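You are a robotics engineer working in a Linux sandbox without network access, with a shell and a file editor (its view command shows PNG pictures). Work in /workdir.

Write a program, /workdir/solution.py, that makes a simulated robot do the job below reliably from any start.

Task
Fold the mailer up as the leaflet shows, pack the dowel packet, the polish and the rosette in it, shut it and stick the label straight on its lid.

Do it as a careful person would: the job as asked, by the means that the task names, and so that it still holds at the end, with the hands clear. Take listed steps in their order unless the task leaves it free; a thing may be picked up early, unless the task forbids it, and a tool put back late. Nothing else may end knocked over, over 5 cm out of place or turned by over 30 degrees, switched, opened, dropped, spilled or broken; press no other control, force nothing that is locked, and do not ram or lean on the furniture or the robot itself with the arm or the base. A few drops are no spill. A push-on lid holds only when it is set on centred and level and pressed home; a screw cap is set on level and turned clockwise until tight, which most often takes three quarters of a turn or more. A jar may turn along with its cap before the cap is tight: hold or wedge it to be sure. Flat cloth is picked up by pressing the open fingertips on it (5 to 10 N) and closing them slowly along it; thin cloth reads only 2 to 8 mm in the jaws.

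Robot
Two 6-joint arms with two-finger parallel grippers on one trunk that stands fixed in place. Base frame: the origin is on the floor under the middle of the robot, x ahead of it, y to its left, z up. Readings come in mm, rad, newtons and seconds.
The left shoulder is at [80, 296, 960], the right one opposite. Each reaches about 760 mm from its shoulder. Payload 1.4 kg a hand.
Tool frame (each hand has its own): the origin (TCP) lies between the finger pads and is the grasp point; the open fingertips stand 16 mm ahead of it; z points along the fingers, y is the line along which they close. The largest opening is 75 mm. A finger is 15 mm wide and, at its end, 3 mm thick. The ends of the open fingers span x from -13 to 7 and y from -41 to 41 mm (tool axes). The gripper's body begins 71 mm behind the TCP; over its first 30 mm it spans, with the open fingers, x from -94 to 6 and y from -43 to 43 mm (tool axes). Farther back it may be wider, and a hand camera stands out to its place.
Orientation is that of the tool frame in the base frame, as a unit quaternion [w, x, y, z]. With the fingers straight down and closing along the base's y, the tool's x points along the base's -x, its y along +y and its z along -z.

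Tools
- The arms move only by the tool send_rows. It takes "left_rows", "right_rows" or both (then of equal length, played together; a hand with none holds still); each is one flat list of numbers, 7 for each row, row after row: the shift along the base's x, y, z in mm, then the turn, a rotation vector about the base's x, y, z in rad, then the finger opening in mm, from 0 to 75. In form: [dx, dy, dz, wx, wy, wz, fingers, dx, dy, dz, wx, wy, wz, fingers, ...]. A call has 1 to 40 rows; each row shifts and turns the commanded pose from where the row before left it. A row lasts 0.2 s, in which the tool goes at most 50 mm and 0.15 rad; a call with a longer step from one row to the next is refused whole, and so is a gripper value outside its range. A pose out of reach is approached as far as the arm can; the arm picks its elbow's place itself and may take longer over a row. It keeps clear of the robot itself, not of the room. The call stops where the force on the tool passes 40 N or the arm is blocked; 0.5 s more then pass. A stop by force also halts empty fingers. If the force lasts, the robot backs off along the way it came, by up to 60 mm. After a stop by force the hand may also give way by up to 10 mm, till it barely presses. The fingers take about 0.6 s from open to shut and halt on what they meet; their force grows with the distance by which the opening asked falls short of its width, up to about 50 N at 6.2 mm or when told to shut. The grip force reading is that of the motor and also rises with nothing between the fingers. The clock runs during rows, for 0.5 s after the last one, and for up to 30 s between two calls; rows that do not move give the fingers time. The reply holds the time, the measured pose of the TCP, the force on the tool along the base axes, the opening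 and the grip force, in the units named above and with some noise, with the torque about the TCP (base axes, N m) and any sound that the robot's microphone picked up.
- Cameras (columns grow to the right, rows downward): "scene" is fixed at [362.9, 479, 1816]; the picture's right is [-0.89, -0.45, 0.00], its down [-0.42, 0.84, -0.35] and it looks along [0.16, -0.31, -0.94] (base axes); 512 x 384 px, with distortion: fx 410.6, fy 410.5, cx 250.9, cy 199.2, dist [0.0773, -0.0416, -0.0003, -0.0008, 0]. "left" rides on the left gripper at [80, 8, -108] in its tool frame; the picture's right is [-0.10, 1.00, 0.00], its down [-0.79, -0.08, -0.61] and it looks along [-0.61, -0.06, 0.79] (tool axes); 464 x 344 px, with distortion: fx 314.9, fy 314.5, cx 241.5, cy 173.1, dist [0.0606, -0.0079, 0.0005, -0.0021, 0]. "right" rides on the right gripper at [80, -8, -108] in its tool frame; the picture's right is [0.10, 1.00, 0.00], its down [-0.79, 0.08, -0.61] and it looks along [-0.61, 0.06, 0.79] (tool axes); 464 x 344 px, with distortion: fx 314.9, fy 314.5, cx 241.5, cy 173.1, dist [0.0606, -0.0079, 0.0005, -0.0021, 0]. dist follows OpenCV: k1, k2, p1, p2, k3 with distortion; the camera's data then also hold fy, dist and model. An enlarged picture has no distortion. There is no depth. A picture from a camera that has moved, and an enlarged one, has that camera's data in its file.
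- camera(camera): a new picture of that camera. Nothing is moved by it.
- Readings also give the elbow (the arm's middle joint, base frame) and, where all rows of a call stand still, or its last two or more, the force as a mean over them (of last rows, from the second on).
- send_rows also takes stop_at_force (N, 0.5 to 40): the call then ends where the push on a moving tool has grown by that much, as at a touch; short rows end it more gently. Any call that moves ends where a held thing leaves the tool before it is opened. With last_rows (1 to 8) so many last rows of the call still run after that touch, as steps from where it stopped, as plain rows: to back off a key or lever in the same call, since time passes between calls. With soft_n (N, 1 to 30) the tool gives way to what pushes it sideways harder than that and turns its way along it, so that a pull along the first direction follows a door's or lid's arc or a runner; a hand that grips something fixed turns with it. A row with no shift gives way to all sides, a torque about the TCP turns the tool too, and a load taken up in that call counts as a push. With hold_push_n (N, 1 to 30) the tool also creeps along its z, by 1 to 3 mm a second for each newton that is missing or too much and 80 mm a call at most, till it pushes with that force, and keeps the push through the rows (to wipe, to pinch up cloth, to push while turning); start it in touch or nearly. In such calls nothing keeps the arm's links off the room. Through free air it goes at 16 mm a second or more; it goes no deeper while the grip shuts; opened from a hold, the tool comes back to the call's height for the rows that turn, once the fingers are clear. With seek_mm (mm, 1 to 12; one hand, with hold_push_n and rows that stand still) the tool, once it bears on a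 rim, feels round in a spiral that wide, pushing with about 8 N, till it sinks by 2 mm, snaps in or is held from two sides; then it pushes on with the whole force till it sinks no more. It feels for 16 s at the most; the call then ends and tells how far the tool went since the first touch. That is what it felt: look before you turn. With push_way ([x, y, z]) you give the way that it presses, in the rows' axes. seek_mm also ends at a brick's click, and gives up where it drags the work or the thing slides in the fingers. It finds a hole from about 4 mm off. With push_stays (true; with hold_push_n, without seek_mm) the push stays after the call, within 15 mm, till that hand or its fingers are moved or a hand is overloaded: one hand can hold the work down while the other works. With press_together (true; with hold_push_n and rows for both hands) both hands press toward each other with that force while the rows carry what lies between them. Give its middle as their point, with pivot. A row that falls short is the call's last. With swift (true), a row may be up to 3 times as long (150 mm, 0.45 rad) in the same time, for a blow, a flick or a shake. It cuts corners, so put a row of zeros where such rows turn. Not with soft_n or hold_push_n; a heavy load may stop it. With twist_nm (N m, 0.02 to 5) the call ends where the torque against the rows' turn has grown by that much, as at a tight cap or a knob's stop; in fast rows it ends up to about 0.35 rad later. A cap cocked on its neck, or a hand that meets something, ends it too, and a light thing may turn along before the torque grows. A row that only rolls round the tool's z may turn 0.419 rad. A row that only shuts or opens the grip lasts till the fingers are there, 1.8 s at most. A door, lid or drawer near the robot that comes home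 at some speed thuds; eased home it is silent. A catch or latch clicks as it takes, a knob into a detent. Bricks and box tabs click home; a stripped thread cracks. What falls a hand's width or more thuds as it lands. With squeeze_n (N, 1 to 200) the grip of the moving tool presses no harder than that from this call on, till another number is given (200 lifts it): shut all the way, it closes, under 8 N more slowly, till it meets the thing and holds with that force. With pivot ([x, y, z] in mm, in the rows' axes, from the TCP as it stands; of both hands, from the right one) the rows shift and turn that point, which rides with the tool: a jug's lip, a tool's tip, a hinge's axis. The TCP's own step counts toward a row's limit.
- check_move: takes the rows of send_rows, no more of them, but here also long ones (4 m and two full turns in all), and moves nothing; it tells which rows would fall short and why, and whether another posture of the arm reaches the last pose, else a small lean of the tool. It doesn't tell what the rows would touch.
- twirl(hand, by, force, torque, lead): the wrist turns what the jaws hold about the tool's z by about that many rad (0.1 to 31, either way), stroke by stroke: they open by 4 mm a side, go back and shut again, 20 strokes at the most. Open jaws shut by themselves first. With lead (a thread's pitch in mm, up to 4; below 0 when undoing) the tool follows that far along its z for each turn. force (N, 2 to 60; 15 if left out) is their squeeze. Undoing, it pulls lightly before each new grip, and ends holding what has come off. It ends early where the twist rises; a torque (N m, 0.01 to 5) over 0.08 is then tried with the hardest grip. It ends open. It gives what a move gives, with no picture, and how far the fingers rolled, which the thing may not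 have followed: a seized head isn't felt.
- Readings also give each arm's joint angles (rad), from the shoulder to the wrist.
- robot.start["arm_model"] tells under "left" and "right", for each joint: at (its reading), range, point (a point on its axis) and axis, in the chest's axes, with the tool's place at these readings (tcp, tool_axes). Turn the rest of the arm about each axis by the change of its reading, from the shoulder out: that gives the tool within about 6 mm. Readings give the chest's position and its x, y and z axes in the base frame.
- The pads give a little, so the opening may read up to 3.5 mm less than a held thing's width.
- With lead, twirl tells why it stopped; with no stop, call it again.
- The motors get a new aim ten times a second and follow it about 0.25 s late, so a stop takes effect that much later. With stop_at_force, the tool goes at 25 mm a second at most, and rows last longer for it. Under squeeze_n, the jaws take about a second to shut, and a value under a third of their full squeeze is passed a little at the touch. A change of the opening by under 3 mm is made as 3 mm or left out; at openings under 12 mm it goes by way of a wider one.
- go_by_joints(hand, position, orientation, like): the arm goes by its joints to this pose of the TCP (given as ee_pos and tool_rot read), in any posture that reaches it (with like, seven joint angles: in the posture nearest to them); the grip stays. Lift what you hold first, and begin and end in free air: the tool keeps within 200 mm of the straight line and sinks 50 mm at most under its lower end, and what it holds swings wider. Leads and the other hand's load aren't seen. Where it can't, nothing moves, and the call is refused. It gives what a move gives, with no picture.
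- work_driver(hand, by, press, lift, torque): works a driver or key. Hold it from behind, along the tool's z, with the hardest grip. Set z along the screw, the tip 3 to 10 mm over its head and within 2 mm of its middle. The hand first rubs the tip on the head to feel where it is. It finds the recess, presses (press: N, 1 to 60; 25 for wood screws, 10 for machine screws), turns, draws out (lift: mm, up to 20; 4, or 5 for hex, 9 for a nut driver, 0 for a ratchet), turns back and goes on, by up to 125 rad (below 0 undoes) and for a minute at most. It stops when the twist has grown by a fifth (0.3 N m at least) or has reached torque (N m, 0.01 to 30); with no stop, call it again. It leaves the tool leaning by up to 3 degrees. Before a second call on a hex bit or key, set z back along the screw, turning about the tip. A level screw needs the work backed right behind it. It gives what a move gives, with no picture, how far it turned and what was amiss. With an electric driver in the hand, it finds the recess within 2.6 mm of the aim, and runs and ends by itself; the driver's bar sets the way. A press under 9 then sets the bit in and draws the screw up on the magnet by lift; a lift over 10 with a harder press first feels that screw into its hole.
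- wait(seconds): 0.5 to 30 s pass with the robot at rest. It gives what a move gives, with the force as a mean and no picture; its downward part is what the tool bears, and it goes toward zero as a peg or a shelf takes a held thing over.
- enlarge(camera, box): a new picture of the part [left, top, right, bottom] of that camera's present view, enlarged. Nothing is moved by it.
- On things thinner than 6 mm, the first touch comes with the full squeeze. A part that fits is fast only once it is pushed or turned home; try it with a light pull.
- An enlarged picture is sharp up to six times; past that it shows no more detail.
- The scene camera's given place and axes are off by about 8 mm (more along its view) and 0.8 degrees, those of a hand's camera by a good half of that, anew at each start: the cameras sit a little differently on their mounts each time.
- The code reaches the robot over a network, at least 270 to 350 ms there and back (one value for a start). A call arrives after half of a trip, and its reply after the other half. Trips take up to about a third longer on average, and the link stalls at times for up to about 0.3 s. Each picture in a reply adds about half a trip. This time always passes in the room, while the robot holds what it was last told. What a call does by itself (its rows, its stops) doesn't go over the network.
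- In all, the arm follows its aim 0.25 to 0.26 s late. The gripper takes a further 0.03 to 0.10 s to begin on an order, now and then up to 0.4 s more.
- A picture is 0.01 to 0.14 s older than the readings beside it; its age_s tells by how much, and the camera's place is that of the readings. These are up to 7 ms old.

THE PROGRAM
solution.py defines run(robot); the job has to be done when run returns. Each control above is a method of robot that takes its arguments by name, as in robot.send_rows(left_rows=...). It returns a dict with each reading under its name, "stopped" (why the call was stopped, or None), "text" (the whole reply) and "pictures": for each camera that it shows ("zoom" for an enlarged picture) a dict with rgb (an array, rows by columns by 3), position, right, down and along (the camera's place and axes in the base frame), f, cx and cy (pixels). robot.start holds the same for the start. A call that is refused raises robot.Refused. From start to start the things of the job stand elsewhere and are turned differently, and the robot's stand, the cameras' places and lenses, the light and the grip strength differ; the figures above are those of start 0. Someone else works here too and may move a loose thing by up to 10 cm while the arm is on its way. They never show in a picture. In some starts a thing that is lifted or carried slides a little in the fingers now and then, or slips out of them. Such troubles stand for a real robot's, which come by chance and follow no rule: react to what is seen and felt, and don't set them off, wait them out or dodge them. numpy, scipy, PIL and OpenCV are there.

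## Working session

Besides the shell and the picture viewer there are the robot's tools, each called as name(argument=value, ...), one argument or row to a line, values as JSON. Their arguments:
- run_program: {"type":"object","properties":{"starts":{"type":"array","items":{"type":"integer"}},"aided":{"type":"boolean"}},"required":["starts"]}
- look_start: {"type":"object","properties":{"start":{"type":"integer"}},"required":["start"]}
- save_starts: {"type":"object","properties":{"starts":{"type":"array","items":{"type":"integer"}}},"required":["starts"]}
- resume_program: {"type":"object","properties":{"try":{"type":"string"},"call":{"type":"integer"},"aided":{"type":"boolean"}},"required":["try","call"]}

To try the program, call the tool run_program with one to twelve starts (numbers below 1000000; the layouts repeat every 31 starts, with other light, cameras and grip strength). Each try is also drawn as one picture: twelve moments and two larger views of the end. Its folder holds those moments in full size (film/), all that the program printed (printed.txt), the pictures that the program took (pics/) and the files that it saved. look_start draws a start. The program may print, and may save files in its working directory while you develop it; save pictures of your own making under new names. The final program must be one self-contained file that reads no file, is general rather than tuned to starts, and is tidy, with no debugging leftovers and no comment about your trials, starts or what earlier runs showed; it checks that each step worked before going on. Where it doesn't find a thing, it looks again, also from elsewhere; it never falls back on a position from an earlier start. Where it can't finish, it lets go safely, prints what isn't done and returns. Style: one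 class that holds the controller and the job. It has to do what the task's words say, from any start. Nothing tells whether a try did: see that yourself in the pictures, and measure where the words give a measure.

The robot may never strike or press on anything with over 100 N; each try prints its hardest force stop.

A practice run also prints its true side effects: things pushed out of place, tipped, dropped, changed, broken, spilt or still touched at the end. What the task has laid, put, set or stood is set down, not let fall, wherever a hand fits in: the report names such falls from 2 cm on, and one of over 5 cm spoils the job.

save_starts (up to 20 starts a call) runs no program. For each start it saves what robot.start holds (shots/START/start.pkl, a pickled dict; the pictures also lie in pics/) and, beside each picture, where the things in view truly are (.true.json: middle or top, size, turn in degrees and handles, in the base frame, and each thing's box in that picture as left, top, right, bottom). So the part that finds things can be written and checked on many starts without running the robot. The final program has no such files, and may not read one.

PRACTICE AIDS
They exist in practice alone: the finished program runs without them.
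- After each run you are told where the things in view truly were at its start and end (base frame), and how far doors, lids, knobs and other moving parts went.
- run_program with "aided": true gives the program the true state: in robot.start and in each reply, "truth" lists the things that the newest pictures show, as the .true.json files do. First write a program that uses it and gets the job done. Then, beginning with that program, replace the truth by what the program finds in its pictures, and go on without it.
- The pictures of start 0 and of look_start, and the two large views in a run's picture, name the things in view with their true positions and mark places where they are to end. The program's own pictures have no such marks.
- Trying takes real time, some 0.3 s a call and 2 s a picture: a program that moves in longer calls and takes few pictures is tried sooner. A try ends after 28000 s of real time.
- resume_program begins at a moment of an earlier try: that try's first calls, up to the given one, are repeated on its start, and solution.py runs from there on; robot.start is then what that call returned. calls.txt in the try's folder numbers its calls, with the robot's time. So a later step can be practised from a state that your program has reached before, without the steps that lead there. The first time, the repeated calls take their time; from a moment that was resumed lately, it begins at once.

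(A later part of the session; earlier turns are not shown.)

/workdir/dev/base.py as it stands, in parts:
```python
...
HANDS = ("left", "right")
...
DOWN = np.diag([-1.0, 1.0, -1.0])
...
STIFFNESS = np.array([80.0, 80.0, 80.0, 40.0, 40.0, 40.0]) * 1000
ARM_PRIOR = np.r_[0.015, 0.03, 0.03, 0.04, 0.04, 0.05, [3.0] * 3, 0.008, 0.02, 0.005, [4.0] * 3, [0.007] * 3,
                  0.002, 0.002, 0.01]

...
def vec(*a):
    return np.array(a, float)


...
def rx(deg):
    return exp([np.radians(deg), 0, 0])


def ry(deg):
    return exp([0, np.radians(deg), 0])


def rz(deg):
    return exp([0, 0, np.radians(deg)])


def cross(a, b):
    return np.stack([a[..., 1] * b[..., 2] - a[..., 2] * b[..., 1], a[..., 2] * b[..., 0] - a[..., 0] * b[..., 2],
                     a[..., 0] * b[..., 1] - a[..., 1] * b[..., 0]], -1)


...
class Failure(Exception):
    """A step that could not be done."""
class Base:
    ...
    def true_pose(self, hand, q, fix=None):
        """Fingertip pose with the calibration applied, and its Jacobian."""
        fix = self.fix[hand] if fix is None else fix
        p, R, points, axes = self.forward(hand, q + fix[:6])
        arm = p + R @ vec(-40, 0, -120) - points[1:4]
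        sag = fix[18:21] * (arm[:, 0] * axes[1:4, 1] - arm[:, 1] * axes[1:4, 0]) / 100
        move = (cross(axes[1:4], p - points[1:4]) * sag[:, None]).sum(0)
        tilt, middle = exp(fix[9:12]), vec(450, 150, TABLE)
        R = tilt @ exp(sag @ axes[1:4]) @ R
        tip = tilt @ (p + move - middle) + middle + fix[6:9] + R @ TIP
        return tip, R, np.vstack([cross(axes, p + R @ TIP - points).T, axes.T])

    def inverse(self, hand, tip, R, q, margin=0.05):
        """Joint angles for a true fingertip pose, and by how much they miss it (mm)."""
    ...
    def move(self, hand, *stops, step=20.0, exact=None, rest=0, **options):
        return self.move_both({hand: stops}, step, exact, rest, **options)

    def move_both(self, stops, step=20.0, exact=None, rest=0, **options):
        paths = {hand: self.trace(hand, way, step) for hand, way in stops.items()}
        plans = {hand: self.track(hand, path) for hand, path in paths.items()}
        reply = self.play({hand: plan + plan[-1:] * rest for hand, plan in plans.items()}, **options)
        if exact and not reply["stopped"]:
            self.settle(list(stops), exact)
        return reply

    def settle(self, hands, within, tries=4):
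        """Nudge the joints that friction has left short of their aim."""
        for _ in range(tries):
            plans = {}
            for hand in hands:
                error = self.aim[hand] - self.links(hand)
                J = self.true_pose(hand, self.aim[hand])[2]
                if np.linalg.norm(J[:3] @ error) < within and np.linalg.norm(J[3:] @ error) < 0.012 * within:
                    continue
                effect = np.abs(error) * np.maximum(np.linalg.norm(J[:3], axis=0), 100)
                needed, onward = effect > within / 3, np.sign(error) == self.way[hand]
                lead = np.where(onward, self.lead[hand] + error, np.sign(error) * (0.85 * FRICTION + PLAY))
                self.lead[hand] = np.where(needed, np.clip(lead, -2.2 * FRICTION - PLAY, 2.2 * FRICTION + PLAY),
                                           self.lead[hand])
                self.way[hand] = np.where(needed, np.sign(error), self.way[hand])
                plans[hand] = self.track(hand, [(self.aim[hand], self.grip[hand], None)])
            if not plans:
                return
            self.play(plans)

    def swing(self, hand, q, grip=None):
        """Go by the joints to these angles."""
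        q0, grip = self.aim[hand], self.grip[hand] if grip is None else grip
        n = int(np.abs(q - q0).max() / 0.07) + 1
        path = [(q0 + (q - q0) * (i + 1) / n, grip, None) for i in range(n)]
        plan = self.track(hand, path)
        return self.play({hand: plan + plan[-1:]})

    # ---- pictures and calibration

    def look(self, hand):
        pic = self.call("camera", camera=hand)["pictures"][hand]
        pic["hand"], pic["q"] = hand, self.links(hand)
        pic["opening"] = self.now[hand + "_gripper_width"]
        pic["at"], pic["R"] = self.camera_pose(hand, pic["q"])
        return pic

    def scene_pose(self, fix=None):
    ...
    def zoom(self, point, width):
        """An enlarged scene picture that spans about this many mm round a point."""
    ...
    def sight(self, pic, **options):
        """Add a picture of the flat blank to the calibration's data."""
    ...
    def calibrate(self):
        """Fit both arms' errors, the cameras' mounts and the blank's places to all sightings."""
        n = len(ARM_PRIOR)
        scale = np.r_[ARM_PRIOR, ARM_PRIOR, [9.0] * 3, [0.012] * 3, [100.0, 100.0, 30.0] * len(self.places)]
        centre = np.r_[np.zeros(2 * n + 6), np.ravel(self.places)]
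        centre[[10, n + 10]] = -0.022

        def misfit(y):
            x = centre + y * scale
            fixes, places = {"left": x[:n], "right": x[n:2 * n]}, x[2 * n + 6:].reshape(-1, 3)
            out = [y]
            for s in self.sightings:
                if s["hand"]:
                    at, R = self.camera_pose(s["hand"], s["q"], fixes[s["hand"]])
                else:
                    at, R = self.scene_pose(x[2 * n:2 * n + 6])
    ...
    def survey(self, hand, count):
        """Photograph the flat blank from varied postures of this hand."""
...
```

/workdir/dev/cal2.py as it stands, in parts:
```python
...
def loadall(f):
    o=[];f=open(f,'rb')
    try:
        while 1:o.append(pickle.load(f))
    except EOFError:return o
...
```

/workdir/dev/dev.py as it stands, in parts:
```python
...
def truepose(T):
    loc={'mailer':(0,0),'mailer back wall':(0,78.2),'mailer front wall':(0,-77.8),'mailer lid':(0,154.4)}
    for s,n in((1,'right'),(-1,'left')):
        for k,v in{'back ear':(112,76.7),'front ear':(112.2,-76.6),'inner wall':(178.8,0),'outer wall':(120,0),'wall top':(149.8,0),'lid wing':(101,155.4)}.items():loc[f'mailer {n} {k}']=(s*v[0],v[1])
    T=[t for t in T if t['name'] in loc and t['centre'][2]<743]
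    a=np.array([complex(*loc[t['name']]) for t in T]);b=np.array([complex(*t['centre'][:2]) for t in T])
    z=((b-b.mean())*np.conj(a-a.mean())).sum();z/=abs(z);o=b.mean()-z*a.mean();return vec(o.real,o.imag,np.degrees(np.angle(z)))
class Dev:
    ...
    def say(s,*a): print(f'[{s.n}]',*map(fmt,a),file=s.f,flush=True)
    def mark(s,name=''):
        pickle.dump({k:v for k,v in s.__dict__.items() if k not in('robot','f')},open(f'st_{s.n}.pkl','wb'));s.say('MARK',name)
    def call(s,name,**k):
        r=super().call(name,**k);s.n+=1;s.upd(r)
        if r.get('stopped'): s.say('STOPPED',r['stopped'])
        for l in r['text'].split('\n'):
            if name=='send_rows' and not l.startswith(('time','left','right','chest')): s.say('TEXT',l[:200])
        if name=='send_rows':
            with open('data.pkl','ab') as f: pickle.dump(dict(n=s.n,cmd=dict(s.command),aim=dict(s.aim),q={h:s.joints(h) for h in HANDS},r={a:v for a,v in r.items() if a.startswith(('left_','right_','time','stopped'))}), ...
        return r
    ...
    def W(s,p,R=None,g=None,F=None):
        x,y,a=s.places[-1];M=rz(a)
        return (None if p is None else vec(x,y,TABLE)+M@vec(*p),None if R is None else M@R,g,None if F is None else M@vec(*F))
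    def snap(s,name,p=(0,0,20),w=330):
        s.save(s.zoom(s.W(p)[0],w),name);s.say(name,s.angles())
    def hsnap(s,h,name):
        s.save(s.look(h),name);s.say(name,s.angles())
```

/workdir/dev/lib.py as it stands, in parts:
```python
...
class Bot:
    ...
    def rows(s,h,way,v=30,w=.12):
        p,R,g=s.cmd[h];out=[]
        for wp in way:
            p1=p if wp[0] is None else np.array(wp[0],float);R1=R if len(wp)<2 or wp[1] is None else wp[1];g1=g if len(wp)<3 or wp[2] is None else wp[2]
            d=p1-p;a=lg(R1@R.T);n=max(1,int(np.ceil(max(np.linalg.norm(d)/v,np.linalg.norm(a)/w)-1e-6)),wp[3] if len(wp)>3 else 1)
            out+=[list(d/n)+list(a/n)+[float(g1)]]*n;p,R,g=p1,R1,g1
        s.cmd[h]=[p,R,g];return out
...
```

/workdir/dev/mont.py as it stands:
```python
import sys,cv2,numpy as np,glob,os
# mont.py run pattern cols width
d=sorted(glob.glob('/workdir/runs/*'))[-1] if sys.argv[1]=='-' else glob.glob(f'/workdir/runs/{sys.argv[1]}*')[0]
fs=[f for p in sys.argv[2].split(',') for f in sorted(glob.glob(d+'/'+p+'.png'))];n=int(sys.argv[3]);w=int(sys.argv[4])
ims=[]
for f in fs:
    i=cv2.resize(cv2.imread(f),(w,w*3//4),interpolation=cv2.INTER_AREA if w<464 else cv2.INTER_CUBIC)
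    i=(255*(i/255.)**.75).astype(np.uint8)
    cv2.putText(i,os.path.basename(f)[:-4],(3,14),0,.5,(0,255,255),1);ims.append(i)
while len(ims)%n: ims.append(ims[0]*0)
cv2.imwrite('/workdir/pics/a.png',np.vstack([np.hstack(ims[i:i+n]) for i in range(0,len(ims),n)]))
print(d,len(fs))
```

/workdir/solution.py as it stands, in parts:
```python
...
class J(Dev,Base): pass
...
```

```bash
cd /workdir/dev; cat > cal4.py <<'E'
from cal2 import *
import base as B
sets=[]
for d in ['../runs/007_start20','../runs/007_start21']:
    st=pickle.load(open(d+'/start.pkl','rb'));F=pickle.load(open(d+'/fits.pkl','rb'));D=loadall(d+'/data.pkl')
    for h in('left','right'):
        kin=Kin(st['arm_model'][h]);fs=[f for f in F if f['h']==h];rows=[];ys=[];raw=[]
        for f in fs:
            q=np.array(f['read'][h+'_joint angles'])[K];p,R,J,P=kin.fk(q,True)
            X=J[3:].T;com=[(p+R@A(-40,0,-120),.9,6),((P[3]+P[4])/2,.5,4),((P[2]+P[3])/2,1.0,3),((P[1]+P[2])/2,1.4,2)]
            mom=np.array([sum(np.cross(c-P[i],[0,0,-9.81*m]) for c,m,n in com if i<n) for i in range(6)])/1000;tau=(mom*X).sum(1)
            i=[i for i,r in enumerate(D) if r['r'][h+'_ee_pos']==f['read'][h+'_ee_pos']][0]
            dr=np.tanh((q-np.array(D[i-1]['r'][h+'_joint angles'])[K])/.02)
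            Rc,pc=f['Rc'],f['pc'];pm=(pc+f['pc0'])/2
            y=np.r_[Rc.T@(pc-f['pc0']),lg(f['Rc0'].T@Rc)]
            Rm=f['Rc0']@rv(y[3:]/2);y[:3]=Rm.T@(pc-f['pc0'])
            def rot(a,o): return np.r_[Rm.T@np.cross(a,pm-o),Rm.T@a]*np.pi/180
            def tr(a): return np.r_[Rm.T@a,0,0,0]
            c={}
            for j in range(6):
                c[f'off{j}']=rot(X[j],P[j]);c[f'dir{j}']=c[f'off{j}']*dr[j]*.1;c[f'tau{j}']=c[f'off{j}']*tau[j]*.2;c[f'q{j}']=c[f'off{j}']*(q[j]-kin.at[j]);c[f'sin{j}']=c[f'off{j}']*np.sin(q[j]);c[f'cos{j}']=c[f'off{j}']*np.cos(q[j])
                if j<5:
                    l=(P[j+1]-P[j]);l/=np.linalg.norm(l);c[f'len{j}']=tr(l)*3;c[f'side{j}']=tr(X[j])*3
                    if 0<j<4:c[f'twist{j}']=rot(l,P[j]);c[f'bend{j}']=rot(np.cross(l,X[j]),P[j])
            for j in range(3):
                e=np.eye(3)[j];c[f'camt{j}']=tr(R@e)*4;c[f'camr{j}']=rot(R@e,pm)*.45;c[f'baset{j}']=tr(e)*3;c[f'baser{j}']=rot(e,P[0]);c[f'basem{j}']=rot(e,P[0])*mom[0][j]*.1
            c['lean']=rot(X[1],P[0]);c['leanm']=rot(X[1],P[0])*tau[1]*.1
            C=np.linalg.inv(f['inf']['H']+np.diag([.01]*3+[100]*3))+np.diag([.5**2]*3+[.002**2]*3);L=np.linalg.cholesky(np.linalg.inv(C)).T
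            rows.append({k:L@v for k,v in c.items()});ys.append(L@y)
        sets.append(({k:np.concatenate([r[k] for r in rows]) for k in rows[0]},np.concatenate(ys)))
def cost(keys):
    t=0;xs=[]
    for a,y in sets:
        M=np.array([a[k] for k in keys]).T;s=np.array([2.5 if k[:3]=='off' else 1.5 for k in keys]);H=M.T@M+np.diag(1/s**2);x=np.linalg.solve(H,M.T@y);t+=((M@x-y)**2).sum()+((x/s)**2).sum();xs.append(x)
    return t,np.array(xs)
keys=[f'off{j}' for j in range(6)]+[f'cam{a}{j}' for a in'tr' for j in range(3)]
print(cost(keys)[0],sum(len(y) for a,y in sets))
for it in range(10):
    r=sorted((cost(keys+[k])[0],k) for k in sets[0][0] if k not in keys);keys.append(r[0][1]);print([(round(a),k) for a,k in r[:4]],cost(keys)[1][:,-1])
for k,x in zip(keys,cost(keys)[1].T):print(k,x)
E
python3 cal4.py; python3 - <<'E'
import sys; sys.path.insert(0,'/workdir/dev')
from cal2 import *
D=loadall('/workdir/runs/008_start20/data.pkl')
for r in D:
    if 45<=r['n']<=61: print(r['n'],r['r']['time'],'lead',np.degrees(r['cmd']['left']-r['aim']['left']),'err',np.degrees(r['q']['left']-r['aim']['left']))
E
```

```text
2986.955574900218 624
[(2186, 'baset0'), (2391, 'len0'), (2399, 'dir0'), (2402, 'q3')] [-1.46  6.71  0.31  1.04]
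[(1556, 'dir0'), (1741, 'q0'), (1745, 'sin0'), (1783, 'baser1')] [-2.26 -2.36 -2.15 -1.62]
[(1229, 'basem1'), (1234, 'baser1'), (1302, 'basem0'), (1340, 'len0')] [-0.8  -1.34 -0.9  -0.9 ]
[(1055, 'tau2'), (1095, 'tau3'), (1102, 'q0'), (1103, 'sin0')] [1.61 3.37 2.44 0.56]
[(938, 'baset1'), (957, 'q0'), (958, 'sin0'), (968, 'cos0')] [-1.59  0.93 -0.58  1.8 ]
[(807, 'len0'), (841, 'len1'), (866, 'side4'), (866, 'dir1')] [-3.27 -1.56 -2.44 -2.36]
[(736, 'len2'), (748, 'baser1'), (753, 'dir1'), (754, 'len3')] [-1.37 -0.26 -0.9  -0.68]
[(636, 'dir1'), (684, 'dir2'), (686, 'cos3'), (692, 'dir5')] [-0.83 -1.5  -0.65 -1.16]
[(590, 'len3'), (597, 'dir5'), (599, 'dir4'), (604, 'cos3')] [-0.59 -2.57 -0.95 -1.4 ]
[(545, 'dir4'), (548, 'dir5'), (567, 'baser0'), (570, 'sin5')] [-1.24 -0.7  -0.84 -1.33]
off0 [-0.14 -0.52 -0.71  0.  ]
off1 [0.89 3.13 1.26 1.4 ]
off2 [-0.61 -2.33 -1.63 -1.5 ]
off3 [-1.7   4.72 -0.41  2.09]
off4 [ 0.29 -0.52 -1.86  2.23]
off5 [-5.29 -3.49 -0.41 -2.52]
camt0 [-0.13  1.56 -1.54 -2.37]
camt1 [-0.56  0.52  0.18 -0.11]
camt2 [-1.72 -1.89  0.03  0.56]
camr0 [-1.27  0.46 -0.3  -0.45]
camr1 [-0.37  0.15 -0.4  -0.04]
camr2 [ 1.16 -0.71  0.25 -0.35]
baset0 [-0.32  7.47  1.3   2.7 ]
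dir0 [-1.75 -1.98 -1.77 -1.88]
basem1 [-0.77 -1.22 -0.9  -0.84]
tau2 [0.05 0.84 1.08 0.46]
baset1 [-2.47  1.75 -0.66  3.2 ]
len0 [-3.16 -1.31 -2.78 -1.45]
len2 [-1.78 -0.58 -1.08 -0.85]
dir1 [-0.79 -1.63 -0.56 -1.31]
len3 [-0.83 -2.66 -1.04 -1.57]
dir4 [-1.24 -0.7  -0.84 -1.33]
45 106.1 lead [ 0.5   1.52 -0.95  0.78 -0.82  0.81] err [ 0.05  0.35  0.7  -1.18 -0.44 -0.89]
46 109.2 lead [ 0.5   1.52  0.95 -0.78 -0.82  0.81] err [ 0.34 -0.16  0.91 -0.59 -0.44 -0.08]
47 110.4 lead [-0.48  1.76 -0.9   0.74  0.78  0.98] err [-0.26  0.64  0.19  0.01 -0.11 -0.07]
48 111.7 lead [ 0.48 -1.44 -1.14  0.74  0.99  1.14] err [ 0.02  0.45 -0.14  0.15 -0.05  0.27]
49 113.0 lead [ 0.66 -1.97  0.9  -0.74  1.13 -0.77] err [ 0.09  0.21 -0.09 -0.12  0.08  0.04]
50 114.2 lead [ 0.77 -2.26  1.04  0.74  1.13 -0.77] err [ 0.25 -0.25  0.39 -0.12  0.07 -0.07]
51 115.6 lead [ 0.77  1.52  1.04 -0.78  1.13 -0.77] err [ 0.38  0.33 -0.28  0.35  0.19 -0.15]
52 116.8 lead [-0.48 -1.44  1.37 -1.19 -0.78 -0.77] err [ 0.01  0.25  0.18 -0.42 -0.11 -0.14]
53 118.1 lead [-0.69 -1.77 -0.9   0.74 -0.78 -0.77] err [-0.34  0.26  0.01  0.26 -0.1  -0.14]
54 119.3 lead [ 0.48 -2.11 -0.96 -0.74 -0.78 -0.77] err [ 0.11 -0.17  0.1  -0.55 -0.1  -0.26]
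55 120.5 lead [ 0.57  1.44 -1.11  0.74 -0.78  0.77] err [ 0.16 -0.01  0.03 -0.07 -0.12 -0.08]
56 121.7 lead [ 0.57  1.44  0.95 -0.78 -0.78  0.77] err [ 0.17 -0.09  0.48 -0.27 -0.08 -0.1 ]
57 122.9 lead [ 0.57  1.61 -0.9   0.74 -0.78  0.96] err [ 0.21  0.44 -0.04  0.37 -0.09 -0.09]
58 124.1 lead [ 0.57 -1.44 -0.9  -0.74 -0.78  1.14] err [ 0.18  0.31 -0.42  0.08 -0.2   0.25]
59 125.3 lead [ 0.57 -1.83  0.9  -0.88  0.78 -0.77] err [ 0.2   0.23 -0.33 -0.18  0.08 -0.15]
60 126.5 lead [ 0.57 -2.14  1.28  0.74  0.78 -0.77] err [ 0.21  0.12  0.19  0.1   0.08 -0.26]
61 127.8 lead [ 0.57  1.52  1.28 -0.78  0.78 -0.77] err [ 0.23  0.15  0.29 -0.05  0.18 -0.26]
```

```bash
cd /workdir/dev; python3 - <<'E'
s=open('base.py').read()
s=s.replace("""[3.0] * 3, 0.008, 0.02, 0.005, [4.0] * 3, [0.007] * 3,
                  0.002, 0.002, 0.01]""","""[10.0] * 3, 0.006, 0.012, 0.005, [4.5] * 3, [0.007] * 3,
                  0.002, 0.002, 0.01, [3.0] * 4]""")
s=s.replace("""        tilt, middle =""","""        bones = np.diff(points[:5], axis=0)
        move += fix[21:25] @ (bones / np.linalg.norm(bones, axis=1)[:, None])
        tilt, middle =""")
s=s.replace("""        centre[[10, n + 10]] = -0.022
""","""        centre[[10, n + 10]] = -0.022
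        centre[21:25] = centre[n + 21:n + 25] = [-5, 0, -2, -3]
""")
s=s.replace("def settle(self, hands, within, tries=4)","def settle(self, hands, within, tries=3)")
s=s.replace("""    # ---- pictures and calibration
""","""    def hop(self, hand, tip, R, grip=None, *_):
        q, miss = self.inverse(hand, tip, R, self.aim[hand])
        if miss > 3:
            q, miss = self.inverse(hand, tip, R, self.chain[hand]["at"])
        if miss > 3:
            raise Failure(f"the {hand} hand cannot reach {np.round(tip)}")
        return self.swing(hand, q, grip)

    def radial(self, hand, tip, tilt, roll):
        d = tip - self.chain[hand]["point"][0]
        return rz(np.degrees(np.arctan2(d[1], d[0]))) @ ry(-tilt) @ rz(roll) @ DOWN

    # ---- pictures and calibration
""")
open('base.py','w').write(s)
E
cat > ../solution.py <<'E'
import sys; sys.path.insert(0,'/workdir/dev')
from dev import *
class J(Dev,Base): pass
def run(robot):
    b=J(robot);b.places=[truepose(b.truth.values())];b.say(b.places[0])
    park={'left':vec(300,520,960),'right':vec(300,-420,960)}
    b.move_both({h:[(park[h],DOWN)] for h in HANDS},step=40)
    b.say(b.sight(b.zoom(b.W((0,60,0))[0],560),prior=(8,.014)))
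    for h in HANDS:
        t=time.time();c=b.survey(h,10);b.say(h,c,len(b.sightings),time.time()-t,b.places[0],np.degrees(b.fix[h][:6]),b.fix[h][6:9],np.degrees(b.fix[h][9:12]),b.fix[h][12:15],np.degrees(b.fix[h][15:21]),b.fix[h][21:],h in b.apex)
        b.hop(h,park[h],DOWN)
    b.mark('cal')
    D=rz(90)@DOWN
    p=b.W((40,-20,3))[0];R=b.radial('right',p,25,0)
    b.hop('right',p+[0,0,100],R,0);b.move('right',(p+[0,0,10],));b.move('right',(p,),step=5);b.move('right',(p,None,None,vec(0,0,-10)),rest=1);b.st('right')
    R=ry(-15)@D
    b.hop('left',*b.W((-208,-25,80),R,0));b.move('left',b.W((-208,-25,10)));b.move('left',b.W((-208,-25,3)),step=4,exact=1.2);b.st('left');b.mark('pre')
    b.move('left',b.W((-208,-25,0)),step=4);b.st('left');b.hsnap('left','h0')
    b.move('left',b.W((-196,-25,0)),step=3);b.st('left');b.hsnap('left','h1')
    b.move('left',b.W((-194,-25,8)),step=3);b.st('left');b.hsnap('left','h2')
    b.move('left',b.W((-188,-25,18)),step=3);b.st('left');b.hsnap('left','h3')
    b.move('left',b.W((-170,-25,25)),step=5);b.st('left');b.hsnap('left','h4');b.snap('s4',(-100,0,20))
E
```

```text
(no output)
```

run_program(
  starts=[20],
  aided=true,
)

```text
start 20: the program ran to its end; ended at 143 s after 65 calls; force stops 0; side effects: sp mailer is still touched; sp mailer left inner is still touched; picture: runs/009_start20/film.png
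truly, at the start (base frame, mm): mailer middle [453.0, 93.0, 741.0], turned -108.0 degrees; dowel packet middle [427.0, -198.0, 750.0], turned 113.0 degrees; mailer inside top [456.0, 92.0, 743.0], turned -108.0 degrees; polish middle [323.0, -365.0, 749.0], turned -75.0 degrees; rosette middle [418.0, -281.0, 749.0], turned 3.0 degrees; label middle [587.0, -159.0, 815.0], turned -59.0 degrees; mailer right front ear middle [346.0, 10.0, 741.0], turned to -0.0 degrees (shut 90.0, open 0.0); mailer front wall middle [378.0, 117.0, 741.0], turned to 0.0 degrees (shut 90.0, open 0.0); mailer right outer wall middle [416.0, -21.0, 741.0], turned to -0.0 degrees (shut 90.0, open 0.0); mailer right wall top middle [407.0, -49.0, 741.0], turned to -0.0 degrees (shut 90.0, open 0.0); mailer right inner wall middle [398.0, -77.0, 741.0], turned to 0.0 degrees (shut 90.0, open 0.0); mailer left front ear middle [413.0, 224.0, 741.0], turned to -0.0 degrees (shut 90.0, open 0.0); mailer right back ear middle [492.0, -37.0, 741.0], turned to 0.0 degrees (shut 90.0, open 0.0); mailer back wall middle [527.0, 70.0, 741.0], turned to -0.0 degrees (shut 90.0, open 0.0); mailer left outer wall middle [489.0, 208.0, 741.0], turned to -0.0 degrees (shut 90.0, open 0.0); label feeder middle [624.0, -137.0, 777.0], turned -59.0 degrees
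truly, at the end (base frame, mm): mailer middle [453.0, 93.0, 741.0], turned -108.0 degrees; dowel packet middle [427.0, -198.0, 750.0], turned 113.0 degrees; rosette middle [418.0, -281.0, 749.0], turned 3.0 degrees; label middle [587.0, -159.0, 815.0], turned -59.0 degrees; mailer left inner wall middle [506.0, 263.0, 753.0], turned to 6.0 degrees (shut 90.0, open 0.0); mailer left wall top middle [498.0, 236.0, 745.0], turned to 6.3 degrees (shut 90.0, open 0.0); mailer front wall middle [379.0, 117.0, 741.0], turned to 0.0 degrees (shut 90.0, open 0.0); mailer right outer wall middle [416.0, -21.0, 741.0], turned to 0.0 degrees (shut 90.0, open 0.0); mailer right front ear middle [346.0, 10.0, 742.0], turned to 0.0 degrees (shut 90.0, open 0.0); mailer left outer wall middle [489.0, 208.0, 743.0], turned to 3.6 degrees (shut 90.0, open 0.0); glide packet middle [500.0, 390.0, 750.0], turned -86.0 degrees; mailer left front ear middle [414.0, 224.0, 742.0], turned to 0.0 degrees (shut 90.0, open 0.0); mailer back wall middle [527.0, 70.0, 742.0], turned to -0.0 degrees (shut 90.0, open 0.0); mailer right back ear middle [492.0, -37.0, 741.0], turned to 0.0 degrees (shut 90.0, open 0.0); mailer right inner wall middle [399.0, -77.0, 742.0], turned to -0.0 degrees (shut 90.0, open 0.0); mailer left back ear middle [560.0, 177.0, 742.0], turned to -0.0 degrees (shut 90.0, open 0.0)
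truly, parts that move: mailer right front ear turns from 90 (shut) to 0 (open) degrees: -0 at the start, -0 to -0 on the way, 0 at the end; mailer front wall turns from 90 (shut) to 0 (open) degrees: 0 at the start, 0 to 0 on the way, 0 at the end; mailer right outer wall turns from 90 (shut) to 0 (open) degrees: -0 at the start, -0 to -0 on the way, 0 at the end; mailer right wall top turns from 90 (shut) to 0 (open) degrees: -0 at the start, -0 to -0 on the way, -0 at the end; mailer right inner wall turns from 90 (shut) to 0 (open) degrees: 0 at the start, 0 to 0 on the way, -0 at the end; mailer left front ear turns from 90 (shut) to 0 (open) degrees: -0 at the start, -0 to -0 on the way, 0 at the end; mailer right back ear turns from 90 (shut) to 0 (open) degrees: 0 at the start, 0 to 0 on the way, 0 at the end; mailer back wall turns from 90 (shut) to 0 (open) degrees: -0 at the start, -0 to -0 on the way, -0 at the end
```

```bash
cd /workdir; cat $(ls -d runs/*|tail -1)/log.txt; python3 dev/mont.py - 'h?,s?' 3 464
```

```text
[0] [452.5, 93.5, -107.6]
[2] True
[22] left 37.2 11 33.6 [457.0, 93.3, -108.2] [0.3, 1.2, -0.4, -2.1, -0.1, -5.8] [6.4, -2.6, 8.9] [-0.0, -1.1, -0.0] [-1.3, -3.1, -2.3] [-0.0, 0.6, 0.4, 0.1, -0.0, -0.0] [-4.5, -3.0, -1.6, -6.7] True
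[43] right 167.9 21 36.6 [446.9, 89.5, -108.3] [-0.9, 2.4, -1.9, 5.6, -0.7, -3.5] [19.5, 4.9, 4.9] [-0.0, -1.3, -0.0] [5.7, 3.5, -5.8] [0.1, -0.3, -0.2, 0.1, -0.1, -0.1] [-5.8, -3.5, -4.7, -6.6] True
[44] MARK cal
[48]  r tipM [42.1, -24.0, -1.6] err [2.1, -4.0, -4.6] rerr 0.9 F [-0.4, -1.8, 16.3] g 0.0
[54]  l tipM [-208.0, -26.0, 1.2] err [-0.0, -1.0, -1.8] rerr 0.4 F [-1.4, 2.3, -0.4] g 0.0
[54] MARK pre
[55]  l tipM [-208.6, -25.8, 1.2] err [-0.6, -0.9, 1.1] rerr 0.2 F [-0.6, -0.2, 3.0] g 0.0
[56] h0 
[57]  l tipM [-204.7, -25.5, 0.7] err [-8.7, -0.5, 0.7] rerr 0.7 F [-4.4, 3.0, 1.4] g 0.0
[58] h1 
[59]  l tipM [-202.0, -26.6, 2.0] err [-8.0, -1.6, -6.0] rerr 0.6 F [-3.1, 3.5, 0.1] g 0.0
[60] h2 low=0
[61]  l tipM [-201.3, -26.5, 12.1] err [-13.3, -1.5, -5.9] rerr 1.1 F [-4.8, 2.0, 0.0] g 0.0
[62] h3 low=3 liw=1 lwt=2
[63]  l tipM [-198.5, -26.4, 19.5] err [-28.5, -1.4, -5.5] rerr 3.6 F [-7.0, 2.4, 0.0] g 0.0
[64] h4 low=3 liw=6 lwt=6
[65] s4 low=3 liw=6 lwt=6
/workdir/runs/009_start20 6
```

View /workdir/pics/a.png

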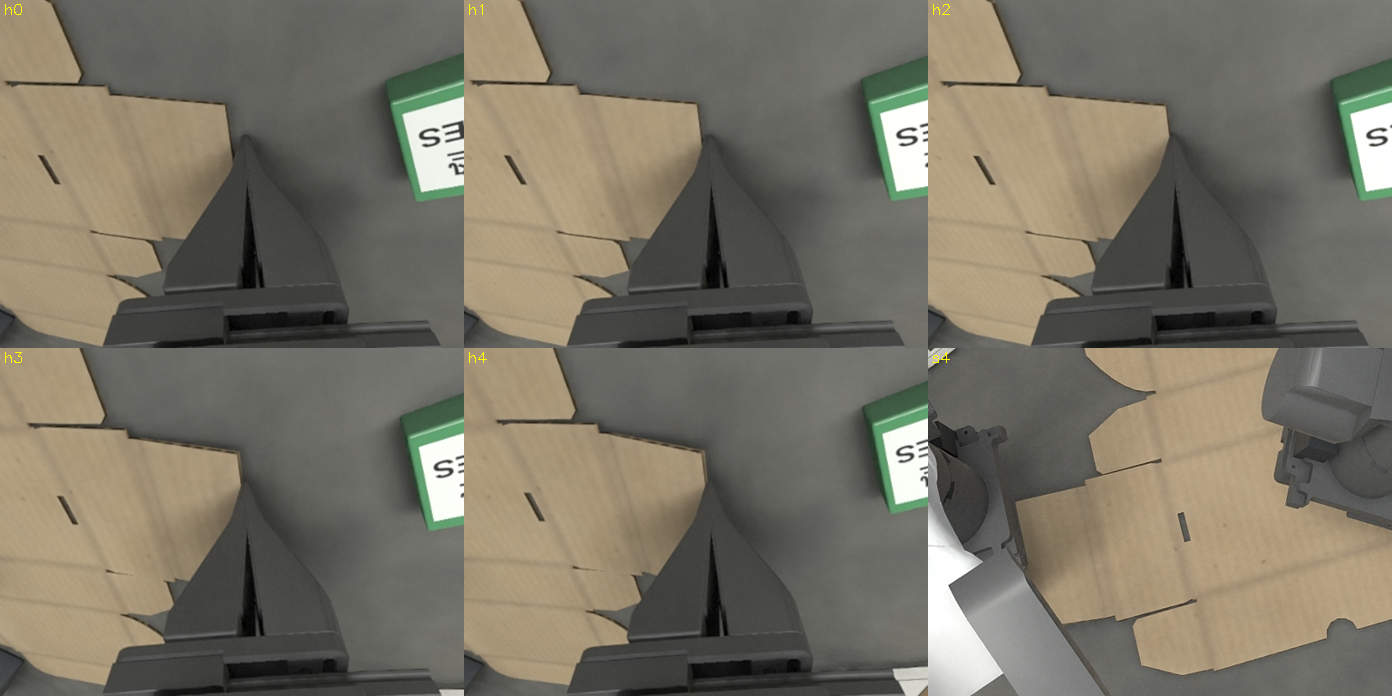

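```bash
cd /workdir; cat > solution.py <<'E'
import sys; sys.path.insert(0,'/workdir/dev')
from dev import *
class J(Dev,Base): pass
def run(robot):
    b=J(robot,('009',44))
    D=rz(90)@DOWN
    p=b.W((120,0,3))[0];R=b.radial('right',p,15,0)
    b.hop('right',p+[0,0,100],R,0);b.move('right',(p+[0,0,10],));b.move('right',(p,),step=5);b.move('right',(p,None,None,vec(0,0,-8)),rest=1);b.st('right')
    D2=rz(-90)@D;x=-45
    def arc(a,r,t,dz=0): return b.W((x,-51.6-r*np.cos(np.radians(a)),1.5+dz+r*np.sin(np.radians(a))),rx(t)@D2)
    b.hop('left',*b.W((x,-109,80),rx(15)@D2,0));b.move('left',b.W((x,-109,10)));b.move('left',b.W((x,-109,3)),step=4,exact=1.2);b.st('left');b.mark('pre')
    b.move('left',b.W((x,-109,0)),b.W((x,-96,0)),arc(10,45,15),arc(20,45,15),step=3);b.st('left');b.hsnap('left','h0')
    b.move('left',arc(30,45,15),arc(45,45,15),step=4);b.st('left');b.hsnap('left','h1')
    b.move('left',arc(45,70,15),step=4);b.st('left');b.hsnap('left','h2')
    b.move('left',arc(5,70,15),arc(5,45,15),arc(30,40,15),arc(60,40,15),step=5);b.st('left');b.hsnap('left','h3')
    b.move('left',arc(10,60,15),step=5);b.st('left');b.hsnap('left','h4')
    for i,(a,t) in enumerate([(90,0),(110,-10),(130,-20),(150,-25),(168,-25)]):
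        way=[arc(u,40,15+(t-15)*max(0,(u-60)/(a-60))) for u in np.linspace(30,a,8)]
        b.move('left',*way,step=6);b.st('left');b.hsnap('left',f'k{i}a')
        b.move('left',*way[::-1],step=8);b.hsnap('left',f'k{i}b')
    b.call('wait',seconds=20);b.hsnap('left','l')
E
```

```text
(no output)
```

resume_program(
  try="009_start20",
  call=44,
  aided=true,
)

```text
start 20: the program crashed; ended at 167 s after 27 calls; force stops 0; side effects: sp mailer right side is still touched; picture: runs/010_start20/film.png
truly, at the start (base frame, mm): mailer middle [453.0, 93.0, 741.0], turned -108.0 degrees; dowel packet middle [427.0, -198.0, 750.0], turned 113.0 degrees; mailer inside top [456.0, 92.0, 743.0], turned -108.0 degrees; polish middle [323.0, -365.0, 749.0], turned -75.0 degrees; rosette middle [418.0, -281.0, 749.0], turned 3.0 degrees; label middle [587.0, -159.0, 815.0], turned -59.0 degrees; mailer right front ear middle [346.0, 10.0, 741.0], turned to -0.0 degrees (shut 90.0, open 0.0); mailer front wall middle [378.0, 117.0, 741.0], turned to 0.0 degrees (shut 90.0, open 0.0); mailer right outer wall middle [416.0, -21.0, 741.0], turned to -0.0 degrees (shut 90.0, open 0.0); mailer right wall top middle [407.0, -49.0, 741.0], turned to -0.0 degrees (shut 90.0, open 0.0); mailer right inner wall middle [398.0, -77.0, 741.0], turned to 0.0 degrees (shut 90.0, open 0.0); mailer left front ear middle [413.0, 224.0, 741.0], turned to -0.0 degrees (shut 90.0, open 0.0); mailer right back ear middle [492.0, -37.0, 741.0], turned to 0.0 degrees (shut 90.0, open 0.0); mailer back wall middle [527.0, 70.0, 741.0], turned to -0.0 degrees (shut 90.0, open 0.0); mailer left outer wall middle [489.0, 208.0, 741.0], turned to -0.0 degrees (shut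 90.0, open 0.0); label feeder middle [624.0, -137.0, 777.0], turned -59.0 degrees
truly, at the end (base frame, mm): mailer middle [454.0, 91.0, 741.0], turned -107.0 degrees; mailer inside top [457.0, 90.0, 743.0], turned -107.0 degrees; label middle [587.0, -159.0, 815.0], turned -59.0 degrees; mailer right outer wall middle [417.0, -23.0, 741.0], turned to -0.0 degrees (shut 90.0, open 0.0); mailer right wall top middle [408.0, -52.0, 741.0], turned to 0.1 degrees (shut 90.0, open 0.0); mailer right inner wall middle [400.0, -79.0, 742.0], turned to -0.0 degrees (shut 90.0, open 0.0); mailer front wall middle [379.0, 115.0, 742.0], turned to 0.0 degrees (shut 90.0, open 0.0); mailer right front ear middle [347.0, 7.0, 742.0], turned to 0.0 degrees (shut 90.0, open 0.0); mailer left front ear middle [414.0, 221.0, 742.0], turned to 0.0 degrees (shut 90.0, open 0.0); mailer right back ear middle [493.0, -39.0, 742.0], turned to 0.0 degrees (shut 90.0, open 0.0); mailer left outer wall middle [490.0, 206.0, 742.0], turned to 0.0 degrees (shut 90.0, open 0.0); mailer left wall top middle [499.0, 234.0, 742.0], turned to -0.0 degrees (shut 90.0, open 0.0); mailer back wall middle [528.0, 68.0, 742.0], turned to 0.0 degrees (shut 90.0, open 0.0); mailer right lid wing middle [571.0, -52.0, 742.0], turned to 0.0 degrees (shut 90.0, open 0.0); mailer left inner wall middle [507.0, 262.0, 742.0], turned to -0.0 degrees (shut 90.0, open 0.0); mailer left back ear middle [560.0, 175.0, 742.0], turned to 0.0 degrees (shut 90.0, open 0.0)
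truly, parts that move: mailer right front ear turns from 90 (shut) to 0 (open) degrees: -0 at the start, -0 to -0 on the way, 0 at the end; mailer front wall turns from 90 (shut) to 0 (open) degrees: 0 at the start, 0 to 0 on the way, 0 at the end; mailer right outer wall turns from 90 (shut) to 0 (open) degrees: -0 at the start, -0 to -0 on the way, -0 at the end; mailer right wall top turns from 90 (shut) to 0 (open) degrees: -0 at the start, -0 to 0.1 on the way, 0.1 at the end; mailer right inner wall turns from 90 (shut) to 0 (open) degrees: 0 at the start, 0 to 0 on the way, -0 at the end; mailer left front ear turns from 90 (shut) to 0 (open) degrees: -0 at the start, -0 to -0 on the way, 0 at the end; mailer right back ear turns from 90 (shut) to 0 (open) degrees: 0 at the start, 0 to 0 on the way, 0 at the end; mailer back wall turns from 90 (shut) to 0 (open) degrees: -0 at the start, -0 to -0 on the way, 0 at the end
Traceback (most recent call last):
  File "solution.py", line 19, in run
    b.move('left',*way,step=6);b.st('left');b.hsnap('left',f'k{i}a')
    ~~~~~~^^^^^^^^^^^^^^^^^^^^
  File "/workdir/dev/base.py", line 280, in move
    return self.move_both({hand: stops}, step, exact, rest, **options)
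           ~~~~~~~~~~~~~~^^^^^^^^^^^^^^^^^^^^^^^^^^^^^^^^^^^^^^^^^^^^^
  File "/workdir/dev/base.py", line 283, in move_both
    paths = {hand: self.trace(hand, way, step) for hand, way in stops.items()}
                   ~~~~~~~~~~^^^^^^^^^^^^^^^^^
  File "/workdir/dev/base.py", line 274, in trace
    raise Failure(f"the {hand} hand cannot reach {np.round(p1)}")
base.Failure: the left hand cannot reach [436. 140. 772.]
```

```bash
cd /workdir; cat $(ls -d runs/*|tail -1)/log.txt; python3 dev/mont.py - 'h?,k??' 5 360
```

```text
[48]  r tipM [120.8, -5.7, -0.8] err [0.8, -5.7, -3.8] rerr 0.9 F [-2.0, -1.2, 10.7] g 0.0
[53]  l tipM [-45.0, -108.4, 3.5] err [0.0, 0.6, 0.4] rerr 0.2 F [0.3, 1.1, -0.9] g 0.0
[53] MARK pre
[54]  l tipM [-44.1, -94.5, 16.7] err [0.9, -0.6, -0.2] rerr 0.5 F [1.7, -0.3, -0.9] g 0.0
[55] h0 rwt=0
[56]  l tipM [-43.1, -84.3, 31.5] err [1.9, -0.8, -1.8] rerr 0.5 F [0.3, -1.7, -0.1] g 0.0
[57] h1 rwt=0
[58]  l tipM [-45.8, -101.1, 50.7] err [-0.8, 0.0, -0.3] rerr 0.5 F [0.6, 1.7, -0.3] g 0.0
[59] h2 rwt=0
[60]  l tipM [-44.1, -72.7, 35.8] err [0.9, -1.1, -0.3] rerr 0.2 F [-0.8, -0.8, -0.7] g 0.0
[61] h3 rwt=0
[62]  l tipM [-45.7, -113.3, 11.1] err [-0.7, -2.6, -0.8] rerr 0.6 F [0.3, 1.9, -0.5] g 0.0
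[63] h4 rwt=0
[64] TEXT the left forearm leant on something, up to 8 N
[64]  l tipM [-44.9, -58.1, 41.2] err [0.1, -6.5, -0.3] rerr 1.1 F [-0.6, -2.5, 0.3] g 0.0
[65] k0a rwt=0
[67] k0b rwt=0
[68] TEXT the left forearm leant on something, up to 7 N
[68]  l tipM [-45.0, -35.3, 37.9] err [-0.0, 2.6, -1.2] rerr 0.7 F [-0.5, -2.6, -0.9] g 0.0
[69] k1a rwt=0
[71] k1b rwt=0
/workdir/runs/010_start20 9
```

View /workdir/pics/a.png

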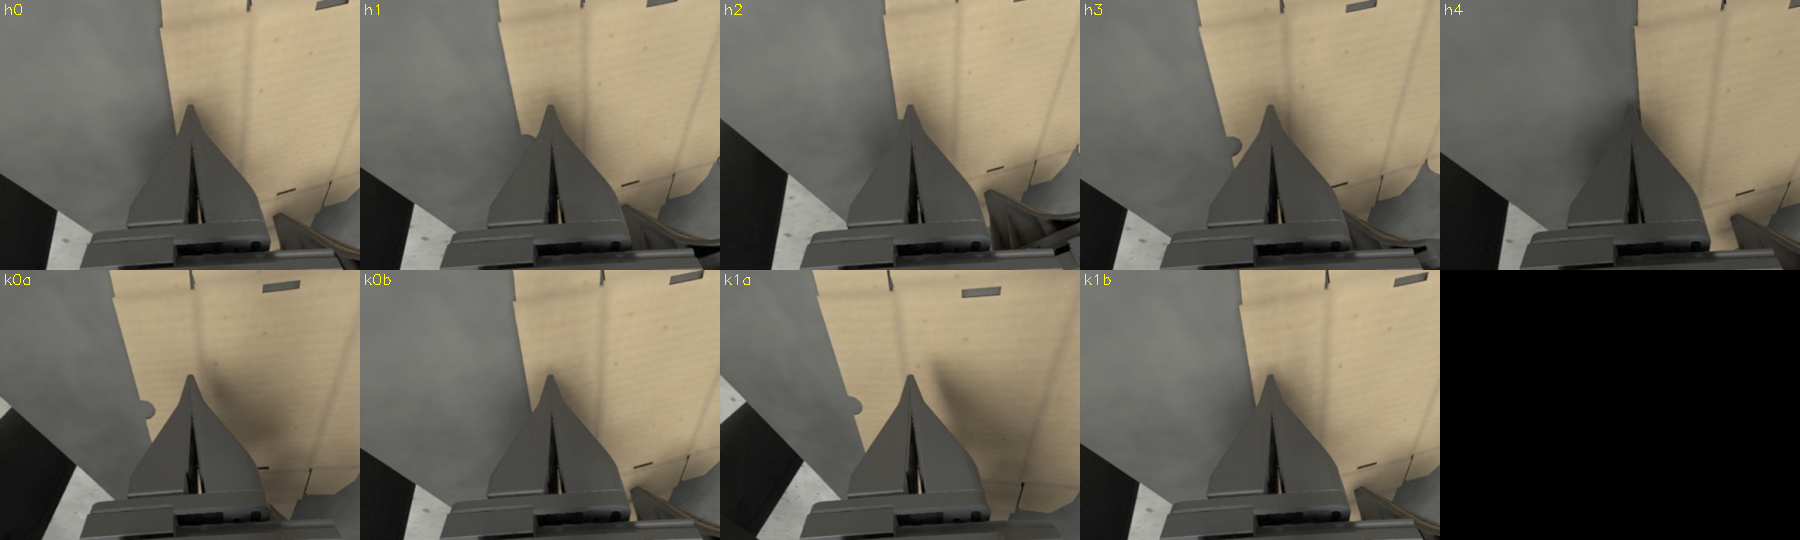

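```bash
cd /workdir; cat > solution.py <<'E'
import sys; sys.path.insert(0,'/workdir/dev')
from dev import *
class J(Dev,Base): pass
def run(robot):
    b=J(robot,('009',44))
    D=rz(90)@DOWN
    p=b.W((135,0,3))[0];R=b.radial('right',p,25,0)
    b.hop('right',p+[0,0,100],R,0);b.move('right',(p+[0,0,10],));b.move('right',(p,),step=5);b.move('right',(p,None,None,vec(0,0,-10)),rest=1);b.st('right')
    D2=rz(-90)@D;x=-45
    def arc(a,r,t,dz=0): return b.W((x,-51.6-r*np.cos(np.radians(a)),1.5+dz+r*np.sin(np.radians(a))),rx(t)@ry(-15)@D2)
    b.hop('left',*b.W((x,-109,80),rx(25)@ry(-15)@D2,0));b.move('left',b.W((x,-109,10)));b.move('left',b.W((x,-109,3)),step=4,exact=1.2);b.st('left');b.mark('pre')
    b.move('left',b.W((x,-109,-2)),step=3);b.st('left')
    b.move('left',b.W((x,-92,-2)),step=3);b.st('left');b.hsnap('left','g0')
    b.move('left',arc(10,40,25),step=3);b.st('left');b.hsnap('left','g1')
    b.move('left',arc(20,42,25),step=3);b.st('left');b.hsnap('left','h0')
    b.move('left',arc(30,42,25),arc(45,42,25),step=4);b.st('left');b.hsnap('left','h1')
    b.move('left',arc(45,70,25),step=4);b.st('left');b.hsnap('left','h2')
    b.move('left',arc(5,70,25),arc(5,45,25),arc(30,40,25),arc(60,40,25),step=5);b.st('left');b.hsnap('left','h3')
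    b.move('left',arc(10,60,15),step=5);b.st('left');b.hsnap('left','h4')
    for i,(a,t) in enumerate([(90,10),(110,0),(130,0),(150,0),(166,0)]):
        way=[arc(u,40,25+(t-25)*max(0,(u-60)/(a-60))) for u in np.linspace(30,a,8)]
        b.move('left',*way,step=6);b.st('left');b.hsnap('left',f'k{i}a')
        b.move('left',*way[::-1],step=8);b.hsnap('left',f'k{i}b')
    b.call('wait',seconds=20);b.hsnap('left','l')
E
```

```text
(no output)
```

resume_program(
  try="009_start20",
  call=44,
  aided=true,
)

```text
start 20: the program ran to its end; ended at 221 s after 47 calls; force stops 0; side effects: sp mailer right side is still touched; picture: runs/011_start20/film.png
truly, at the start (base frame, mm): mailer middle [453.0, 93.0, 741.0], turned -108.0 degrees; dowel packet middle [427.0, -198.0, 750.0], turned 113.0 degrees; mailer inside top [456.0, 92.0, 743.0], turned -108.0 degrees; polish middle [323.0, -365.0, 749.0], turned -75.0 degrees; rosette middle [418.0, -281.0, 749.0], turned 3.0 degrees; label middle [587.0, -159.0, 815.0], turned -59.0 degrees; mailer right front ear middle [346.0, 10.0, 741.0], turned to -0.0 degrees (shut 90.0, open 0.0); mailer front wall middle [378.0, 117.0, 741.0], turned to 0.0 degrees (shut 90.0, open 0.0); mailer right outer wall middle [416.0, -21.0, 741.0], turned to -0.0 degrees (shut 90.0, open 0.0); mailer right wall top middle [407.0, -49.0, 741.0], turned to -0.0 degrees (shut 90.0, open 0.0); mailer right inner wall middle [398.0, -77.0, 741.0], turned to 0.0 degrees (shut 90.0, open 0.0); mailer left front ear middle [413.0, 224.0, 741.0], turned to -0.0 degrees (shut 90.0, open 0.0); mailer right back ear middle [492.0, -37.0, 741.0], turned to 0.0 degrees (shut 90.0, open 0.0); mailer back wall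 middle [527.0, 70.0, 741.0], turned to -0.0 degrees (shut 90.0, open 0.0); mailer left outer wall middle [489.0, 208.0, 741.0], turned to -0.0 degrees (shut 90.0, open 0.0); label feeder middle [624.0, -137.0, 777.0], turned -59.0 degrees
truly, at the end (base frame, mm): mailer middle [453.0, 93.0, 742.0], turned -108.0 degrees; dowel packet middle [427.0, -198.0, 750.0], turned 113.0 degrees; mailer inside top [456.0, 92.0, 743.0], turned -108.0 degrees; label middle [587.0, -159.0, 815.0], turned -59.0 degrees; mailer right wall top middle [408.0, -49.0, 741.0], turned to 0.3 degrees (shut 90.0, open 0.0); mailer right outer wall middle [417.0, -21.0, 741.0], turned to -0.0 degrees (shut 90.0, open 0.0); mailer right inner wall middle [399.0, -77.0, 742.0], turned to -0.0 degrees (shut 90.0, open 0.0); mailer front wall middle [379.0, 117.0, 741.0], turned to 0.0 degrees (shut 90.0, open 0.0); mailer left front ear middle [413.0, 224.0, 741.0], turned to -0.0 degrees (shut 90.0, open 0.0); mailer right front ear middle [346.0, 10.0, 741.0], turned to 0.0 degrees (shut 90.0, open 0.0); mailer right back ear middle [492.0, -37.0, 742.0], turned to -0.0 degrees (shut 90.0, open 0.0); mailer left outer wall middle [489.0, 208.0, 742.0], turned to -0.0 degrees (shut 90.0, open 0.0); mailer left wall top middle [498.0, 236.0, 742.0], turned to -0.0 degrees (shut 90.0, open 0.0); mailer left inner wall middle [507.0, 264.0, 742.0], turned to -0.0 degrees (shut 90.0, open 0.0); mailer back wall middle [527.0, 70.0, 742.0], turned to -0.0 degrees (shut 90.0, open 0.0); mailer right lid wing middle [570.0, -50.0, 742.0], turned to -0.0 degrees (shut 90.0, open 0.0)
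truly, parts that move: mailer right front ear turns from 90 (shut) to 0 (open) degrees: -0 at the start, -0 to -0 on the way, 0 at the end; mailer front wall turns from 90 (shut) to 0 (open) degrees: 0 at the start, 0 to 0 on the way, 0 at the end; mailer right outer wall turns from 90 (shut) to 0 (open) degrees: -0 at the start, -0 to -0 on the way, -0 at the end; mailer right wall top turns from 90 (shut) to 0 (open) degrees: -0 at the start, -0 to 0.3 on the way, 0.3 at the end; mailer right inner wall turns from 90 (shut) to 0 (open) degrees: 0 at the start, 0 to 0 on the way, -0 at the end; mailer left front ear turns from 90 (shut) to 0 (open) degrees: -0 at the start, -0 to -0 on the way, -0 at the end; mailer right back ear turns from 90 (shut) to 0 (open) degrees: 0 at the start, 0 to 0 on the way, -0 at the end; mailer back wall turns from 90 (shut) to 0 (open) degrees: -0 at the start, -0 to -0 on the way, -0 at the end
```

```bash
cd /workdir; cat $(ls -d runs/*|tail -1)/log.txt; python3 dev/mont.py - 'g?,h?,k??' 6 300
```

```text
[48]  r tipM [137.0, -5.5, -0.5] err [2.0, -5.5, -3.5] rerr 1.1 F [-0.0, -2.4, 14.4] g 0.0
[54]  l tipM [-44.4, -114.1, 1.2] err [0.6, -5.1, -1.8] rerr 1.0 F [1.3, -10.5, 16.0] g 0.0
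[54] MARK pre
[55]  l tipM [-44.8, -113.8, 1.1] err [0.2, -4.8, 3.1] rerr 0.9 F [-0.0, -11.7, 23.9] g 0.0
[56]  l tipM [-44.6, -113.8, -0.2] err [0.4, -21.8, 1.8] rerr 4.4 F [0.7, -18.0, 33.4] g 0.0
[57] g0 rwt=0
[58]  l tipM [-44.5, -93.7, 10.2] err [0.4, -2.6, 1.8] rerr 1.0 F [-0.2, -0.7, -0.7] g 0.0
[59] g1 rwt=0
[60]  l tipM [-44.5, -89.2, 17.3] err [0.5, 1.9, 1.4] rerr 0.8 F [1.5, 0.1, -1.3] g 0.0
[61] h0 rwt=0
[62]  l tipM [-44.4, -79.4, 31.4] err [0.6, 1.9, 0.2] rerr 0.8 F [0.4, -0.6, -0.8] g 0.0
[63] h1 rwt=0
[64]  l tipM [-41.0, -99.6, 51.6] err [4.0, 1.5, 0.6] rerr 0.9 F [-0.3, 1.5, -1.2] g 0.0
[65] h2 rwt=0
[66]  l tipM [-40.4, -71.6, 37.2] err [4.6, 0.0, 1.1] rerr 1.2 F [0.9, -0.1, -1.0] g 0.0
[67] h3 rwt=0
[68]  l tipM [-44.8, -113.3, 8.9] err [0.2, -2.6, -3.1] rerr 0.6 F [0.3, -1.1, 0.8] g 0.0
[69] h4 rwt=0
[70]  l tipM [-44.4, -50.8, 39.0] err [0.6, 0.8, -2.5] rerr 0.4 F [-0.5, -1.4, -0.4] g 0.0
[71] k0a rwt=0
[73] k0b rwt=0
[74]  l tipM [-44.6, -36.0, 36.1] err [0.4, 1.9, -3.0] rerr 0.6 F [0.1, -0.7, 0.4] g 0.0
[75] k1a rwt=0
[77] k1b rwt=0
[78]  l tipM [-44.6, -24.5, 29.8] err [0.4, 1.4, -2.4] rerr 0.7 F [0.2, -1.7, 0.6] g 0.0
[79] k2a rwt=0
[81] k2b rwt=0
[82]  l tipM [-44.0, -15.6, 18.2] err [1.0, 1.3, -3.4] rerr 0.7 F [0.0, -2.0, 0.7] g 0.0
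[83] k3a rwt=0
[85] k3b rwt=0
[86]  l tipM [-44.2, -15.7, 8.4] err [0.8, -2.9, -2.8] rerr 0.4 F [-0.3, -3.6, 0.4] g 0.0
[87] k4a rwt=0
[89] k4b rwt=0
[91] l rwt=0
/workdir/runs/011_start20 17
```

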